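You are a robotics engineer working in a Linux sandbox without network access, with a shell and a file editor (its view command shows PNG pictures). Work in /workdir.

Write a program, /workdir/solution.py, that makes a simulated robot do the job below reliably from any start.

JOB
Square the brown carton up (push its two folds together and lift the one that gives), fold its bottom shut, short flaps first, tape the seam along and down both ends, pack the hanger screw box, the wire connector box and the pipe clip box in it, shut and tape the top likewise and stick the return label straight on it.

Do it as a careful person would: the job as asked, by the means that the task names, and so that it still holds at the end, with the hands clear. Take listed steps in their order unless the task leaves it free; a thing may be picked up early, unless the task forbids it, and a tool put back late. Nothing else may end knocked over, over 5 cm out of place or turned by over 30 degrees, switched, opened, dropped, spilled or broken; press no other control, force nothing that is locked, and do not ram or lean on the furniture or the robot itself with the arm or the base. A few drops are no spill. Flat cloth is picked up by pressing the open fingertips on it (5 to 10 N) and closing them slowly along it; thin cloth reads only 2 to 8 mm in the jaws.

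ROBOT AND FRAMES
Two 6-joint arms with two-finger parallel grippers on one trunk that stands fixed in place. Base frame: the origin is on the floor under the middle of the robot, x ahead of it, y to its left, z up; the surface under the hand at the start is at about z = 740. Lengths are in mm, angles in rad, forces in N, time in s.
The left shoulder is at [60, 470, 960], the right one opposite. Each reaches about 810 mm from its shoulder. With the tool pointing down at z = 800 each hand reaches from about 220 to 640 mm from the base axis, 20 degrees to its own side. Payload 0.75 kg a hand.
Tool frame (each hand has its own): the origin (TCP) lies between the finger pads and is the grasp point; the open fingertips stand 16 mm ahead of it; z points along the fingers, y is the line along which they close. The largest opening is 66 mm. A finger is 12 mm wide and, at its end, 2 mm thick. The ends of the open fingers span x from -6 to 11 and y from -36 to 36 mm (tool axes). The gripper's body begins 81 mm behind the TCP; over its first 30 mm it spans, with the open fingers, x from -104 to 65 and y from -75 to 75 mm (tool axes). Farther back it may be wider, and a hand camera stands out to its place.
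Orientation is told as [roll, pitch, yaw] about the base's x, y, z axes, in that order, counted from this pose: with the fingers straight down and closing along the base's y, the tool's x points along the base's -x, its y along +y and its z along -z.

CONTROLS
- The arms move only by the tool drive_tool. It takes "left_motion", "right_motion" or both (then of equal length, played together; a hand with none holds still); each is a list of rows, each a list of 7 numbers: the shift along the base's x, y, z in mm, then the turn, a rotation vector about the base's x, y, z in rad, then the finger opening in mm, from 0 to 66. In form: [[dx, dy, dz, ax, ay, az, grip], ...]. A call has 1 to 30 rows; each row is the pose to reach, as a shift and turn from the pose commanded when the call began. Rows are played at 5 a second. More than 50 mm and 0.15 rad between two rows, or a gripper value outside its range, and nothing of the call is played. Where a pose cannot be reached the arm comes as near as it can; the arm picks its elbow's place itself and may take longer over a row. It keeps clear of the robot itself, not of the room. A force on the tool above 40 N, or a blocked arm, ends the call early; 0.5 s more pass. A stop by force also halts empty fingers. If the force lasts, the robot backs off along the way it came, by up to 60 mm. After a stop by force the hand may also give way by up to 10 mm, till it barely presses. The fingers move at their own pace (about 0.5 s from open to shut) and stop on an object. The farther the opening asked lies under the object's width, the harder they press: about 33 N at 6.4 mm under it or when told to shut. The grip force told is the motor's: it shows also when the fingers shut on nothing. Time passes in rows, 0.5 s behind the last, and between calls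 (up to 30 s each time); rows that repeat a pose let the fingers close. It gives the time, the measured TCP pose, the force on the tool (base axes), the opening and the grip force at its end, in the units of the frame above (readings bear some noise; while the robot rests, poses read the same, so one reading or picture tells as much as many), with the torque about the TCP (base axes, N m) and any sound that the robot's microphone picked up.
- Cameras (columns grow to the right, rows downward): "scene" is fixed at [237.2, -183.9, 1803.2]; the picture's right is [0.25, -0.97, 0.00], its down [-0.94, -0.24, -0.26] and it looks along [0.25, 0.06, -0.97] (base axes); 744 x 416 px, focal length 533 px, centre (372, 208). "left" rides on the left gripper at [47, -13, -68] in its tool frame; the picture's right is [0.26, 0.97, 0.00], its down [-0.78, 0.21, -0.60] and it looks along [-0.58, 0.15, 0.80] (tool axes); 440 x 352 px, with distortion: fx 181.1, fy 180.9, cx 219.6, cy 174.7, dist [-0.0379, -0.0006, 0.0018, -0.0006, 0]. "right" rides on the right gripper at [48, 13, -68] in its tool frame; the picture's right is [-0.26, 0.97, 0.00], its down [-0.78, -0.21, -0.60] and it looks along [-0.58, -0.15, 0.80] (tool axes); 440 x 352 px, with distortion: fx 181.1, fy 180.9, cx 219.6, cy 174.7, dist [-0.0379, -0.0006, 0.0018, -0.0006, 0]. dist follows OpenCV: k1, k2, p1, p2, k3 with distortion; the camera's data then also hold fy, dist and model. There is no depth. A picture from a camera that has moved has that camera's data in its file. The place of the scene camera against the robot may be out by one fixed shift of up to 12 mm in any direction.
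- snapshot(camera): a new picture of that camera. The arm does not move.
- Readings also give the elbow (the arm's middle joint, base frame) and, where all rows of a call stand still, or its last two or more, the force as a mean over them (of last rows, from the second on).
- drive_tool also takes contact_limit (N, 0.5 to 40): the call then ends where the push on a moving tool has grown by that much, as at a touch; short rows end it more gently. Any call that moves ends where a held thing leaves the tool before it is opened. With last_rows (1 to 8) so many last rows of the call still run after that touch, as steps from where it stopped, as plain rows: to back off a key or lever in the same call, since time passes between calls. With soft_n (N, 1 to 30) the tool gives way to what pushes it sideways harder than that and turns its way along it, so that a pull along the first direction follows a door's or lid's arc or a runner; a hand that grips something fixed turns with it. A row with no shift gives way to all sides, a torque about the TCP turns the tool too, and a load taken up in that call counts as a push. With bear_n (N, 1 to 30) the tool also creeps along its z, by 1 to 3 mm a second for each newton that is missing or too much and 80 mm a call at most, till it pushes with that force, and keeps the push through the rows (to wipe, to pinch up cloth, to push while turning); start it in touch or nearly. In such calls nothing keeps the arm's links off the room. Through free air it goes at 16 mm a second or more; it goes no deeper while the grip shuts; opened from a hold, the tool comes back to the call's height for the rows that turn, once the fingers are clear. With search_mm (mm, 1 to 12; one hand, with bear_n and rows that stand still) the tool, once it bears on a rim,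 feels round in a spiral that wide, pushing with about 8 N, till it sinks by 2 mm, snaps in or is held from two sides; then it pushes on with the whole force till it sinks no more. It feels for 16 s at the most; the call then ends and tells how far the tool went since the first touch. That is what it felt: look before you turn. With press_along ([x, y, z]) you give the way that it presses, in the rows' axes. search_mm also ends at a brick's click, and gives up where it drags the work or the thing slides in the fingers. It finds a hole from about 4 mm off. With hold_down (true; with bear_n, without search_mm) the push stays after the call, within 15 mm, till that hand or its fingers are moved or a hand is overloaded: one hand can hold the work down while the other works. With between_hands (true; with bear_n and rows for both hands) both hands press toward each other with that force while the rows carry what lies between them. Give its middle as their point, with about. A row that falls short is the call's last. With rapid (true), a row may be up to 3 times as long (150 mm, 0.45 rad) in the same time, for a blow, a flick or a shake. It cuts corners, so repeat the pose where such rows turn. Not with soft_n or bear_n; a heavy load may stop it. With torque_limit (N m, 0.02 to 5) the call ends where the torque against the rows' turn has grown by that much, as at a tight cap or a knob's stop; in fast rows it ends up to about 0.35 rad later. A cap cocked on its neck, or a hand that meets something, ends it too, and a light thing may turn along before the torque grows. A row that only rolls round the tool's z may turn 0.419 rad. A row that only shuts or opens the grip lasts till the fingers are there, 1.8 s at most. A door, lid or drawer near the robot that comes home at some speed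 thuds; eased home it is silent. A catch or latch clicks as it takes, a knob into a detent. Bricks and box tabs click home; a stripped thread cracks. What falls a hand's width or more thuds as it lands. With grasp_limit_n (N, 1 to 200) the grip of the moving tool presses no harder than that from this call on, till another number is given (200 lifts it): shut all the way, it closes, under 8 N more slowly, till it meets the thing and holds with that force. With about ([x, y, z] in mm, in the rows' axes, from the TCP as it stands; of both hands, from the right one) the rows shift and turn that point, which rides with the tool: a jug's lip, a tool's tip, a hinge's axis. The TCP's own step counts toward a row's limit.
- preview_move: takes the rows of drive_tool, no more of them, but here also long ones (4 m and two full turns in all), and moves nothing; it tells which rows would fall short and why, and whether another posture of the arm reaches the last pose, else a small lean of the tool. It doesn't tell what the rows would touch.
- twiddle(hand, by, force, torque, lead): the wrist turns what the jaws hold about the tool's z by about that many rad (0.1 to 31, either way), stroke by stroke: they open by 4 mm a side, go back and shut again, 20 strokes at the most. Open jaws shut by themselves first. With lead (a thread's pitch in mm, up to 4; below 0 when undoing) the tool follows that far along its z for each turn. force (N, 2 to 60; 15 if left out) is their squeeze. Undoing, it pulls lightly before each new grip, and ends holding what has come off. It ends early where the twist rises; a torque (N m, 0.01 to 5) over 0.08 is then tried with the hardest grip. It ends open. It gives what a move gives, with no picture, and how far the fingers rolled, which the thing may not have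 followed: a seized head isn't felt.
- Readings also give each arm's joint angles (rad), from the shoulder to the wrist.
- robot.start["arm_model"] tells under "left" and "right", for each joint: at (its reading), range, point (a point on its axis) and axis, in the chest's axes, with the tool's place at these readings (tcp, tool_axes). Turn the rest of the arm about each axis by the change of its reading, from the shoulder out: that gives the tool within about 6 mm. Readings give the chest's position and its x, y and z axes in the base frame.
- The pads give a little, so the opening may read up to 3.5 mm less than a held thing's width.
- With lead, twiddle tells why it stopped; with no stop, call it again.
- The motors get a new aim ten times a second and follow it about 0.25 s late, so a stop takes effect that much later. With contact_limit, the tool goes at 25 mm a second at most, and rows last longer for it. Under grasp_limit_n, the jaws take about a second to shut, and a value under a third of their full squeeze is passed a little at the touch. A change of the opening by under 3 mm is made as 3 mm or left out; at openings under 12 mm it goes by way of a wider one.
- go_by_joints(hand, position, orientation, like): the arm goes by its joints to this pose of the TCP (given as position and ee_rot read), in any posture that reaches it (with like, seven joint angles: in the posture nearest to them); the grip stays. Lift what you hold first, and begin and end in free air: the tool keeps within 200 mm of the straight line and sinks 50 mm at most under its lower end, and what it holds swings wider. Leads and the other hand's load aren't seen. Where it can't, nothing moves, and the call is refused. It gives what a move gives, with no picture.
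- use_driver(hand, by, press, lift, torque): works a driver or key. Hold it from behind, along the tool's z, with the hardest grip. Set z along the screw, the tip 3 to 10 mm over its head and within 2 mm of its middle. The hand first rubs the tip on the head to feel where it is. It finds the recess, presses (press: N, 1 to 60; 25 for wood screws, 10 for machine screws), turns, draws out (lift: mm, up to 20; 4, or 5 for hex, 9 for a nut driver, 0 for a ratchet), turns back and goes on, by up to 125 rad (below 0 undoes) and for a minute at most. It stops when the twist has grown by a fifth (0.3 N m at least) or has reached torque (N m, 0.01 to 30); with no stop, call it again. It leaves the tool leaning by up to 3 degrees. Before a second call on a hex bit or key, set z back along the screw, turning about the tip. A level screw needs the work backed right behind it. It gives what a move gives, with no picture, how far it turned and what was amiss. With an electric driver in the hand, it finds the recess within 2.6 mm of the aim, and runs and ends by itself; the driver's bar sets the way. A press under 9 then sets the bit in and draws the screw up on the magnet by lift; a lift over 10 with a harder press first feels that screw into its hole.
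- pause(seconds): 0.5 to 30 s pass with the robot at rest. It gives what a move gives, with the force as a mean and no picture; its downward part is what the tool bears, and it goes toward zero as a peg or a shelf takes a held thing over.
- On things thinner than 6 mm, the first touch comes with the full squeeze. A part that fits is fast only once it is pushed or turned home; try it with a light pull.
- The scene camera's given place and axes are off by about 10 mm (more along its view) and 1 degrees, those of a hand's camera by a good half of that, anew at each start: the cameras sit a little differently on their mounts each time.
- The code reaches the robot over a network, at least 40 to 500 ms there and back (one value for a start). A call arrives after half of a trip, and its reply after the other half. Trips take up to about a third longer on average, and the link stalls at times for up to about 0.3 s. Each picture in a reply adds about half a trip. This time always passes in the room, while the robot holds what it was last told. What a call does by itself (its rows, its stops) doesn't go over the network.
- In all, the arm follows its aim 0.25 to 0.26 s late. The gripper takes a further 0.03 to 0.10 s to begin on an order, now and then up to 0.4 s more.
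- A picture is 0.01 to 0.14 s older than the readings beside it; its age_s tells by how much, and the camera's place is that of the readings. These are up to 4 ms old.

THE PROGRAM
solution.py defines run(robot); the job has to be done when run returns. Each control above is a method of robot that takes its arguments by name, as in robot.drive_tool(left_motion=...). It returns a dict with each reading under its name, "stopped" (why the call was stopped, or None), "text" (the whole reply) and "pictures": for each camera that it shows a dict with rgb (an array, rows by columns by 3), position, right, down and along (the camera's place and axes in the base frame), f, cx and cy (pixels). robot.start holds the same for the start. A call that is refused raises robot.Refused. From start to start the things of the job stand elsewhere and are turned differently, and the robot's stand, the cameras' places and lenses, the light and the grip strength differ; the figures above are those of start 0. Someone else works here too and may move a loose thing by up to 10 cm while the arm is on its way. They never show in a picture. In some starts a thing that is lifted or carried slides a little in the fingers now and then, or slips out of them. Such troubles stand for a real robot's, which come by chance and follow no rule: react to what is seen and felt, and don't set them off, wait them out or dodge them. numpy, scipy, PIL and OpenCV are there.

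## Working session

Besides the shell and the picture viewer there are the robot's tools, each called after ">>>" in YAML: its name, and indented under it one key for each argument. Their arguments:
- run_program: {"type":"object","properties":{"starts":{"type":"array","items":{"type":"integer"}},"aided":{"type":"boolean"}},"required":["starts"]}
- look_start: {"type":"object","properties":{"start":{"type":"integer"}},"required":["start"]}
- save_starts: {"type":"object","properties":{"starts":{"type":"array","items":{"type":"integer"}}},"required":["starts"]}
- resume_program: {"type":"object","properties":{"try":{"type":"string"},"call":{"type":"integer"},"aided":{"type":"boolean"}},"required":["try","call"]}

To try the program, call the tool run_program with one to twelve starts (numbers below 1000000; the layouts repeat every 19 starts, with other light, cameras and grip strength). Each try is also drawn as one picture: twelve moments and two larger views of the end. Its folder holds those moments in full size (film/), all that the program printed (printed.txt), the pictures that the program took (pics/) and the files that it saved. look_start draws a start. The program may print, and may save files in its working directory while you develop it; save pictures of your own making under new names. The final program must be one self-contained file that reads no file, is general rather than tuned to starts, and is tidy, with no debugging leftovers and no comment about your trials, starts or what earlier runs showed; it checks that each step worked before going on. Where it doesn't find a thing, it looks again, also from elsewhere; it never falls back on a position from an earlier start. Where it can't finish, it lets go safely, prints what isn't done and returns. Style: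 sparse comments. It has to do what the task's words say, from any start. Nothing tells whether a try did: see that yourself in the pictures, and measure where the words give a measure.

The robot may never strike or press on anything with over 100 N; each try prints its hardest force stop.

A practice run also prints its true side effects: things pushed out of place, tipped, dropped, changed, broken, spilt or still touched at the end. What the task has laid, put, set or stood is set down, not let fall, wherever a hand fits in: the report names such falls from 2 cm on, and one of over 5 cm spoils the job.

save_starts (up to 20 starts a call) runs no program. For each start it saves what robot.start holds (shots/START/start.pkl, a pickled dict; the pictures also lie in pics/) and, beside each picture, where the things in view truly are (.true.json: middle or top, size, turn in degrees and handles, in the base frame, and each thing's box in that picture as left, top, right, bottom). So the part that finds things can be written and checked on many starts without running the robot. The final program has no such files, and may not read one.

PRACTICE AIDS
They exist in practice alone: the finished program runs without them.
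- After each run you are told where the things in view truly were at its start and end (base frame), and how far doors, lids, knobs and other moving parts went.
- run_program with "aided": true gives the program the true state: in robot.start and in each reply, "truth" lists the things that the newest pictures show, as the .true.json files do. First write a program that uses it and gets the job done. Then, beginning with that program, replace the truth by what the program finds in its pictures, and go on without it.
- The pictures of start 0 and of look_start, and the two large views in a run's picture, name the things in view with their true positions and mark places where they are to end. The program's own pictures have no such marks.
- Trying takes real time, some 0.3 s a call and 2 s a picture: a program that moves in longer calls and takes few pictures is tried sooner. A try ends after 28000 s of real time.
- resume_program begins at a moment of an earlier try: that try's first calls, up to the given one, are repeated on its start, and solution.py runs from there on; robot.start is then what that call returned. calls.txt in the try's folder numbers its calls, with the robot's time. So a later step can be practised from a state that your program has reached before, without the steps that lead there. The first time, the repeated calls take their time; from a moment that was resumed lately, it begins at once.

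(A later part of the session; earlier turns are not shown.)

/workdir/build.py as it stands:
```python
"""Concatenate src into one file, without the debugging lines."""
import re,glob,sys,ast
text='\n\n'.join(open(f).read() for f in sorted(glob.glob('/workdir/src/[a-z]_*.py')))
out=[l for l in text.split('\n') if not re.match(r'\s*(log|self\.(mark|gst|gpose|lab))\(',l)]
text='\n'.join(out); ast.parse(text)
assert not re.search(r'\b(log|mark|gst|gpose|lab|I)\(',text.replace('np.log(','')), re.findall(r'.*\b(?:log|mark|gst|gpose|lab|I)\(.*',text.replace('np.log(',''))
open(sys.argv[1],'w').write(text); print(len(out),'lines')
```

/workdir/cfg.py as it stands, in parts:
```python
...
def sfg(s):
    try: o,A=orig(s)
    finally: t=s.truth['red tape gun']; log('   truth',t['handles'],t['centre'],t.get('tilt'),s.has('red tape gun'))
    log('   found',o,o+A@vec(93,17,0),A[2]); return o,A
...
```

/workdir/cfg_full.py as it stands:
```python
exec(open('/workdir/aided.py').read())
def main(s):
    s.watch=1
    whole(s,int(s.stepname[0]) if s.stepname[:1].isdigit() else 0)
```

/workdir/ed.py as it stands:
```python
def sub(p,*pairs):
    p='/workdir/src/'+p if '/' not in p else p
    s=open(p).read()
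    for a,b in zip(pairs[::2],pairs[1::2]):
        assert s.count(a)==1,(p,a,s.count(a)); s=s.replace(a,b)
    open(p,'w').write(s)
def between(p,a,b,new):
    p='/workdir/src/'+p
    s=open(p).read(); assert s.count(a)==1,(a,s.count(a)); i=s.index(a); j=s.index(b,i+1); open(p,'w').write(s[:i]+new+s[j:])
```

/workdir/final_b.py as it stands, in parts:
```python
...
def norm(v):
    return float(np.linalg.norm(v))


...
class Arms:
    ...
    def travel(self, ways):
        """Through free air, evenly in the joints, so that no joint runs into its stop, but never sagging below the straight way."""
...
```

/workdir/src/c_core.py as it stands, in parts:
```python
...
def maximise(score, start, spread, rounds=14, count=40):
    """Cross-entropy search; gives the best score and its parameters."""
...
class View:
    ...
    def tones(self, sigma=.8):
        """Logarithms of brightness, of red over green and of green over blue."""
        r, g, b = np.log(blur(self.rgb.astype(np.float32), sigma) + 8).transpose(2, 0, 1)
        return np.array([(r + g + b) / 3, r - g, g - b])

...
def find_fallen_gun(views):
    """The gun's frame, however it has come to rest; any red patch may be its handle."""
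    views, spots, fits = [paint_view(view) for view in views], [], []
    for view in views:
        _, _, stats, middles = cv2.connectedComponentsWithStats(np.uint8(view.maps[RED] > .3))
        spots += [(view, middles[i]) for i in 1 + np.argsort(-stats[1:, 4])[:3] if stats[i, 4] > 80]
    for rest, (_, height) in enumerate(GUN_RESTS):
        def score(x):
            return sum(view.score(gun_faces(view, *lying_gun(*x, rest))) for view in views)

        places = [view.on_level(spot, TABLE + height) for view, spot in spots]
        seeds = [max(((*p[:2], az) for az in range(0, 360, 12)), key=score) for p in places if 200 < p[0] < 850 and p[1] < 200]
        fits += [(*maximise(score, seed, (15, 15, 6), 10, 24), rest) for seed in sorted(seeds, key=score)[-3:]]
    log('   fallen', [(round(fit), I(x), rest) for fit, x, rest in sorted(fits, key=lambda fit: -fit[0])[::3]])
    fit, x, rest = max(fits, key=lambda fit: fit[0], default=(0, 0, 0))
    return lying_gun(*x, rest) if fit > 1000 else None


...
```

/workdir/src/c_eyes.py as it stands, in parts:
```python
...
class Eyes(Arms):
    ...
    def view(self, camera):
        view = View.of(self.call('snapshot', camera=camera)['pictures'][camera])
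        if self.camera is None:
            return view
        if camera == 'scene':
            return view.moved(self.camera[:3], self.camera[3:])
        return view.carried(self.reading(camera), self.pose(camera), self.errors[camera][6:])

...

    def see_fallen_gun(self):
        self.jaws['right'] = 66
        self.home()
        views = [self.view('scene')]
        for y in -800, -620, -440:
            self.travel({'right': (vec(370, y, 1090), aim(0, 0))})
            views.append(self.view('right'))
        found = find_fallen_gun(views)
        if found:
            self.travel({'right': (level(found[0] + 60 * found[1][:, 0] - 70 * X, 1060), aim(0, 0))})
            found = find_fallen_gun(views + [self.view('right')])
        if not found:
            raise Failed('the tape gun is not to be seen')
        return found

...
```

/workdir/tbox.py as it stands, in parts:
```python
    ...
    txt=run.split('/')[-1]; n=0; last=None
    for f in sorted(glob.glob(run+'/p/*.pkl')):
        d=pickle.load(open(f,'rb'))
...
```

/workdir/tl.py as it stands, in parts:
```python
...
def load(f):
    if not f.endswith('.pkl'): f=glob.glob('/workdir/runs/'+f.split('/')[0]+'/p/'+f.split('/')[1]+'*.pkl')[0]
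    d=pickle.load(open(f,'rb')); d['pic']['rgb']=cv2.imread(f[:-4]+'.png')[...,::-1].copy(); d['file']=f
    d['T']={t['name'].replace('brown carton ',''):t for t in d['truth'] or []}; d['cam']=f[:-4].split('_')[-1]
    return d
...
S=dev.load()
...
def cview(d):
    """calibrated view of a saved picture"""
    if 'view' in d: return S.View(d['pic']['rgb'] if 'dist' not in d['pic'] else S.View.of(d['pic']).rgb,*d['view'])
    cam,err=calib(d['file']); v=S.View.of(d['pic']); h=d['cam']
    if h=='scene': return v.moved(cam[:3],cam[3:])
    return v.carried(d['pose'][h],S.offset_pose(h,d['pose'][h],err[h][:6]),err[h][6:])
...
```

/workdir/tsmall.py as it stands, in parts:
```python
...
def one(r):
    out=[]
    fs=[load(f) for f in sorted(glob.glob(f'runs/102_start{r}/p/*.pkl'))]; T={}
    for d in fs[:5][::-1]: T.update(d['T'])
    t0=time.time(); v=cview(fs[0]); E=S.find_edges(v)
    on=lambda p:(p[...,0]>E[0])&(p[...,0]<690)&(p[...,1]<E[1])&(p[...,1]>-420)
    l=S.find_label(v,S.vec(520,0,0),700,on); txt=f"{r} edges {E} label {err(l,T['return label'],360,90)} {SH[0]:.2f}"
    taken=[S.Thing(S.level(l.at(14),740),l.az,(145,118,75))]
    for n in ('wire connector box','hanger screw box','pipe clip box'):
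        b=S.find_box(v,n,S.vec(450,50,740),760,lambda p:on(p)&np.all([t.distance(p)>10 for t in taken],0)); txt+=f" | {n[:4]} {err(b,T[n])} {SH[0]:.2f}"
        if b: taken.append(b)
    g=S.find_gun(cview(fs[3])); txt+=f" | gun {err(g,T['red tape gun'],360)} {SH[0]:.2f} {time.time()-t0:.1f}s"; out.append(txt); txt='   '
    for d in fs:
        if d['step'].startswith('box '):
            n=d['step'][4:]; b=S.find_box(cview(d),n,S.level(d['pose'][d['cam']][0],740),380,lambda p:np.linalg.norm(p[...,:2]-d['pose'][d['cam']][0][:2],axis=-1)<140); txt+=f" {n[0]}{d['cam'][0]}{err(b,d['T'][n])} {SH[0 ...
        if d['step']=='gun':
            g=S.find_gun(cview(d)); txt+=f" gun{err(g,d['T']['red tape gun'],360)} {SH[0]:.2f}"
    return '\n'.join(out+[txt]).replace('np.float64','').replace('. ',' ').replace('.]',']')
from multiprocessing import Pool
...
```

```bash
cd /workdir; cat > /tmp/e1.py <<'E'
from ed import *
sub('src/c_core.py',
"""        spots += [(view, middles[i]) for i in 1 + np.argsort(-stats[1:, 4])[:3] if stats[i, 4] > 80]
""","""        spots += [(view, middles[i]) for i in 1 + np.argsort(-stats[1:, 4])[:3] if stats[i, 4] > 80]
        # The dark fingers may hide any of it.
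        light = view.tones()[0]
        view.maps *= cv2.erode(np.uint8(light > np.percentile(light, 85) - 1.75), np.ones((3, 3)))
""",
"""        fits += [(*maximise(score, seed, (15, 15, 6), 10, 24), rest) for seed in sorted(seeds, key=score)[-3:]]
""","""        fits += [(*maximise(score, np.add(seed, (0, 0, half)), (15, 15, 6), 10, 24), rest)
                 for seed in sorted(seeds, key=score)[-2:] for half in (0, 180)]
""")
sub('src/c_eyes.py',
"""        for y in -800, -620, -440:
            self.travel({'right': (vec(370, y, 1090), aim(0, 0))})
""","""        for x, y in (370, -800), (470, -710), (370, -620), (470, -530), (370, -440):
            self.travel({'right': (vec(x, y, 1090), aim(0, 0))})
""")
E
PYTHONPATH=.:$PYTHONPATH python3 /tmp/e1.py; cat > /tmp/t.py <<'E'
from tl import *
import sys
S.log=lambda *a:None; S.I=str
runs=sorted(glob.glob('runs/153_start*')+glob.glob('runs/144_start*'))[int(sys.argv[1])::2]
for run in runs:
    groups=[]
    for f in sorted(glob.glob(run+'/p/*.pkl')):
        if 'see_fallen_gun' in pickle.load(open(f,'rb'))['who']:
            if 'scene' in f: groups.append([])
            groups[-1].append(f)
    last=None
    for g in groups:
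        D=[load(f) for f in g[:4]]; T=[d['T']['red tape gun'] for d in D if 'red tape gun' in d['T']]
        t=T[0] if T else None
        if t and last and np.linalg.norm(np.subtract(t['centre'],last['centre']))<3 or (not t and last is None and g is not groups[0]): continue
        last=t; t0=time.time(); r=S.find_fallen_gun([cview(d) for d in D])
        print(run[5:],g[0][-14:-10],t and (t['centre'],t['tilt']),'found' if r else 'NONE',r and t and (np.linalg.norm(r[0]-t['handles'][0]).round(),np.linalg.norm(r[0]+r[1]@S.vec(93,17,0)-t['centre']).round(),r[1][2].round(1).tolist()),'%.0fs'%(time.time()-t0),flush=True)
E
(PYTHONPATH=.:$PYTHONPATH timeout 500 python3 /tmp/t.py 0 > /tmp/o0 2>&1 &  PYTHONPATH=.:$PYTHONPATH timeout 500 python3 /tmp/t.py 1 > /tmp/o1 2>&1; wait); cat /tmp/o0 /tmp/o1 | sed 's/np.float64//g'
```

```text
144_start0 0056 ([320.0, -557.0, 781.0], 90) found ((18.0), (14.0), [0.1, 1.0, 0.0]) 4s
144_start0 0071 ([330.0, -477.0, 768.0], 173) found ((12.0), (10.0), [0.0, 0.0, -1.0]) 4s
144_start0 0091 ([318.0, -481.0, 767.0], 174) found ((13.0), (9.0), [0.0, 0.0, -1.0]) 4s
144_start0 0111 ([332.0, -478.0, 767.0], 172) found ((13.0), (7.0), [0.0, 0.0, -1.0]) 4s
144_start0 0131 ([328.0, -480.0, 767.0], 173) found ((14.0), (9.0), [0.0, 0.0, -1.0]) 4s
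144_start10 0053 None NONE None 1s
144_start5 0050 None NONE None 1s
153_start1021 0063 ([542.0, -672.0, 791.0], 90) found ((14.0), (13.0), [0.4, -0.9, 0.0]) 5s
153_start1021 0082 ([484.0, -684.0, 769.0], 0) found ((17.0), (16.0), [0.0, 0.0, 1.0]) 5s
153_start1021 0138 ([532.0, -715.0, 789.0], 90) found ((12.0), (13.0), [0.4, -0.9, 0.0]) 5s
153_start1021 0156 ([503.0, -731.0, 769.0], 0) found ((16.0), (14.0), [0.0, 0.0, 1.0]) 5s
153_start1021 0214 ([428.0, -817.0, 769.0], 0) found ((7.0), (7.0), [0.0, 0.0, 1.0]) 5s
153_start1021 0271 ([436.0, -671.0, 789.0], 90) found ((6.0), (8.0), [0.4, -0.9, 0.0]) 5s
153_start1021 0289 ([440.0, -697.0, 769.0], 0) found ((7.0), (6.0), [0.0, 0.0, 1.0]) 5s
153_start1021 0330 ([471.0, -678.0, 767.0], 176) found ((12.0), (13.0), [0.0, 0.0, -1.0]) 5s
144_start1 0067 ([474.0, -420.0, 776.0], 177) found ((4.0), (10.0), [0.0, 0.0, -1.0]) 4s
144_start1 0108 ([378.0, -570.0, 785.0], 90) found ((15.0), (9.0), [0.4, -0.9, 0.0]) 5s
144_start1 0123 ([379.0, -632.0, 786.0], 90) found ((12.0), (7.0), [0.4, -0.9, 0.0]) 4s
144_start1 0143 None NONE None 1s
144_start3 0053 ([418.0, -575.0, 792.0], 90) found ((14.0), (9.0), [0.4, -0.9, 0.0]) 4s
144_start3 0068 ([503.0, -588.0, 792.0], 90) found ((13.0), (7.0), [0.4, -0.9, 0.0]) 4s
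144_start3 0091 ([502.0, -584.0, 792.0], 90) found ((11.0), (6.0), [0.4, -0.9, 0.0]) 4s
144_start3 0108 ([398.0, -567.0, 769.0], 0) found ((9.0), (8.0), [0.0, 0.0, 1.0]) 5s
144_start3 0158 ([350.0, -345.0, 769.0], 0) found ((8.0), (8.0), [0.0, 0.0, 1.0]) 4s
144_start3 0208 ([443.0, -564.0, 792.0], 90) found ((12.0), (7.0), [0.4, -0.9, 0.0]) 4s
144_start3 0223 ([488.0, -624.0, 792.0], 90) found ((11.0), (7.0), [0.4, -0.9, 0.0]) 4s
144_start3 0267 ([528.0, -781.0, 769.0], 0) found ((8.0), (7.0), [0.0, 0.0, 1.0]) 5s
144_start3 0299 ([357.0, -576.0, 783.0], 90) found ((21.0), (9.0), [0.4, -0.9, 0.0]) 4s
144_start3 0314 ([380.0, -499.0, 785.0], 90) found ((16.0), (7.0), [0.4, -0.9, 0.0]) 4s
144_start3 0334 ([373.0, -520.0, 784.0], 90) found ((18.0), (8.0), [0.4, -0.9, 0.0]) 4s
144_start3 0349 ([372.0, -581.0, 785.0], 90) found ((16.0), (8.0), [0.4, -0.9, 0.0]) 4s
144_start3 0369 ([358.0, -605.0, 783.0], 90) found ((24.0), (9.0), [0.4, -0.9, 0.0]) 4s
144_start3 0384 ([364.0, -518.0, 784.0], 90) found ((20.0), (8.0), [0.4, -0.9, 0.0]) 4s
144_start3 0404 ([359.0, -535.0, 783.0], 90) found ((22.0), (9.0), [0.4, -0.9, 0.0]) 4s
144_start3 0419 ([364.0, -595.0, 784.0], 90) found ((18.0), (8.0), [0.4, -0.9, 0.0]) 4s
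144_start9 0050 ([351.0, -681.0, 769.0], 0) found ((16.0), (17.0), [0.0, 0.0, 1.0]) 5s
144_start9 0091 ([555.0, -667.0, 767.0], 176) found ((15.0), (13.0), [0.0, 0.0, -1.0]) 5s
144_start9 0141 ([403.0, -410.0, 800.0], 89) found ((18.0), (19.0), [0.4, -0.9, 0.0]) 4s
144_start9 0156 ([299.0, -449.0, 772.0], 9) found ((15.0), (13.0), [0.0, 0.0, 1.0]) 4s
144_start9 0206 None NONE None 1s
153_start116 0078 ([529.0, -685.0, 789.0], 90) found ((13.0), (15.0), [0.4, -0.9, 0.0]) 4s
153_start116 0096 ([522.0, -715.0, 769.0], 0) found ((16.0), (16.0), [0.0, 0.0, 1.0]) 4s
153_start116 0152 ([539.0, -767.0, 769.0], 0) found ((9.0), (11.0), [0.0, 0.0, 1.0]) 5s
153_start116 0212 ([575.0, -672.0, 827.0], 90) NONE None 4s
```

```bash
cd /workdir; ls; cat cfg.py; wc -l src/*.py; cat solution.py | head -30
```

```text
__pycache__
aid.py
aided.py
build.py
cfg.py
cfg_full.py
cfg_pre.py
dev.py
ed.py
ends.py
fake.py
final_a.py
final_b.py
last.sh
lg.sh
lgs.sh
lib.py
lk.py
maps.py
mont.py
old
peek.py
peek_solution.py
pics
pv.py
resume.txt
rng.sh
runs
shots
slides.py
sm.sh
solution.py
src
src_bak_0300
src_bak_0540
src_bak_0700
src_bak_1030
src_bak_1530
src_bak_1800
src_bak_2100
src_bak_2125
src_bak_2330
start0
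strips.py
stub_solution.py
t1.py
t2.py
t3.py
t4.py
tape.sh
tbox.py
tbp.py
tcal.py
tcal2.py
tcal3.py
tcarry.py
tdepth.py
tdraw.py
tedge.py
tf.py
tfin.py
tfit.py
tflap.py
tgrip.py
tgun.py
tl.py
tlay.py
tls.py
tmarg.py
tplan.py
tshear.py
tsmall.py
tsnd.py
tsq.py
tt.py
ttape.py
twall.py
twall2.py
twhere.py
v
wall.py
wallpics.py
exec(open('/workdir/aided.py').read())
import traceback
orig=Aided.see_fallen_gun
def sfg(s):
    try: o,A=orig(s)
    finally: t=s.truth['red tape gun']; log('   truth',t['handles'],t['centre'],t.get('tilt'),s.has('red tape gun'))
    log('   found',o,o+A@vec(93,17,0),A[2]); return o,A
Aided.see_fallen_gun=sfg
go0=Aided.go
def go(s,ways,**o):
    w=ways.get('right')
    if getattr(s,'drop',None) is not None and isinstance(w,list) and len(w)==4 and traceback.extract_stack()[-2].name=='put_gun_back':
        k,s.drop=s.drop,None
        if k: go0(s,{'right':w[:k]},**o)
        p,R=s.cmd['right']; s.jaws['right']=0
        go0(s,{'right':(p,turn(heading(s.gun_place.az),-22)@R)}) if s.twist else 0
        s.grip('right',66); s.wait(1); return False
    return go0(s,ways,**o)
Aided.go=go
def main(s):
    s.watch=0
    s.survey()
    for i,(k,tw) in enumerate(((0,1),(0,0),(1,1),(1,0))):
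        s.mark(f'drop {i}')
        try:
            s.take_gun(); s.drop,s.twist=k,tw; s.put_gun_back()
        except Failed as e: log('Trouble in test',e)
        for j in range(4):
            try:
                s.release(); s.fetch_gun(); log('FETCHED'); break
            except Exception as e: log('Trouble',e,'' if isinstance(e,Failed) else traceback.format_exc()[-600:])
        else: return
   301 src/a_base.py
   155 src/b_world.py
   575 src/c_core.py
   209 src/c_eyes.py
  1205 src/d_steps.py
     9 src/e_run.py
  2454 total
import sys
sys.path.insert(0, '/workdir')
from dev import run
```

```bash
cd /workdir; cp cfg.py cfg_drop.py; cp cfg_full.py cfg.py; python3 build.py final_c.py && python3 -c "import final_c; print('ok')" && wc final_c.py && cp final_c.py solution.py; grep -n "log(\|self\.mark\|open(" final_c.py | head; python3 -m pyflakes final_c.py 2>&1 | head
```

```text
2411 lines
ok
  2410  15387 118421 final_c.py
500:    weights = np.log(count // 4 + .5) - np.log(np.arange(1, count // 4 + 1))
578:        r, g, b = np.log(blur(self.rgb.astype(np.float32), sigma) + 8).transpose(2, 0, 1)
981:    left, on, right = (np.log(bands[:, :, a:b].mean((1, 2)) + 2) @ (1, -1, 0) for a, b in ((0, 14), (31, 61), (78, 92)))
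python3.13: No module named pyflakes
```

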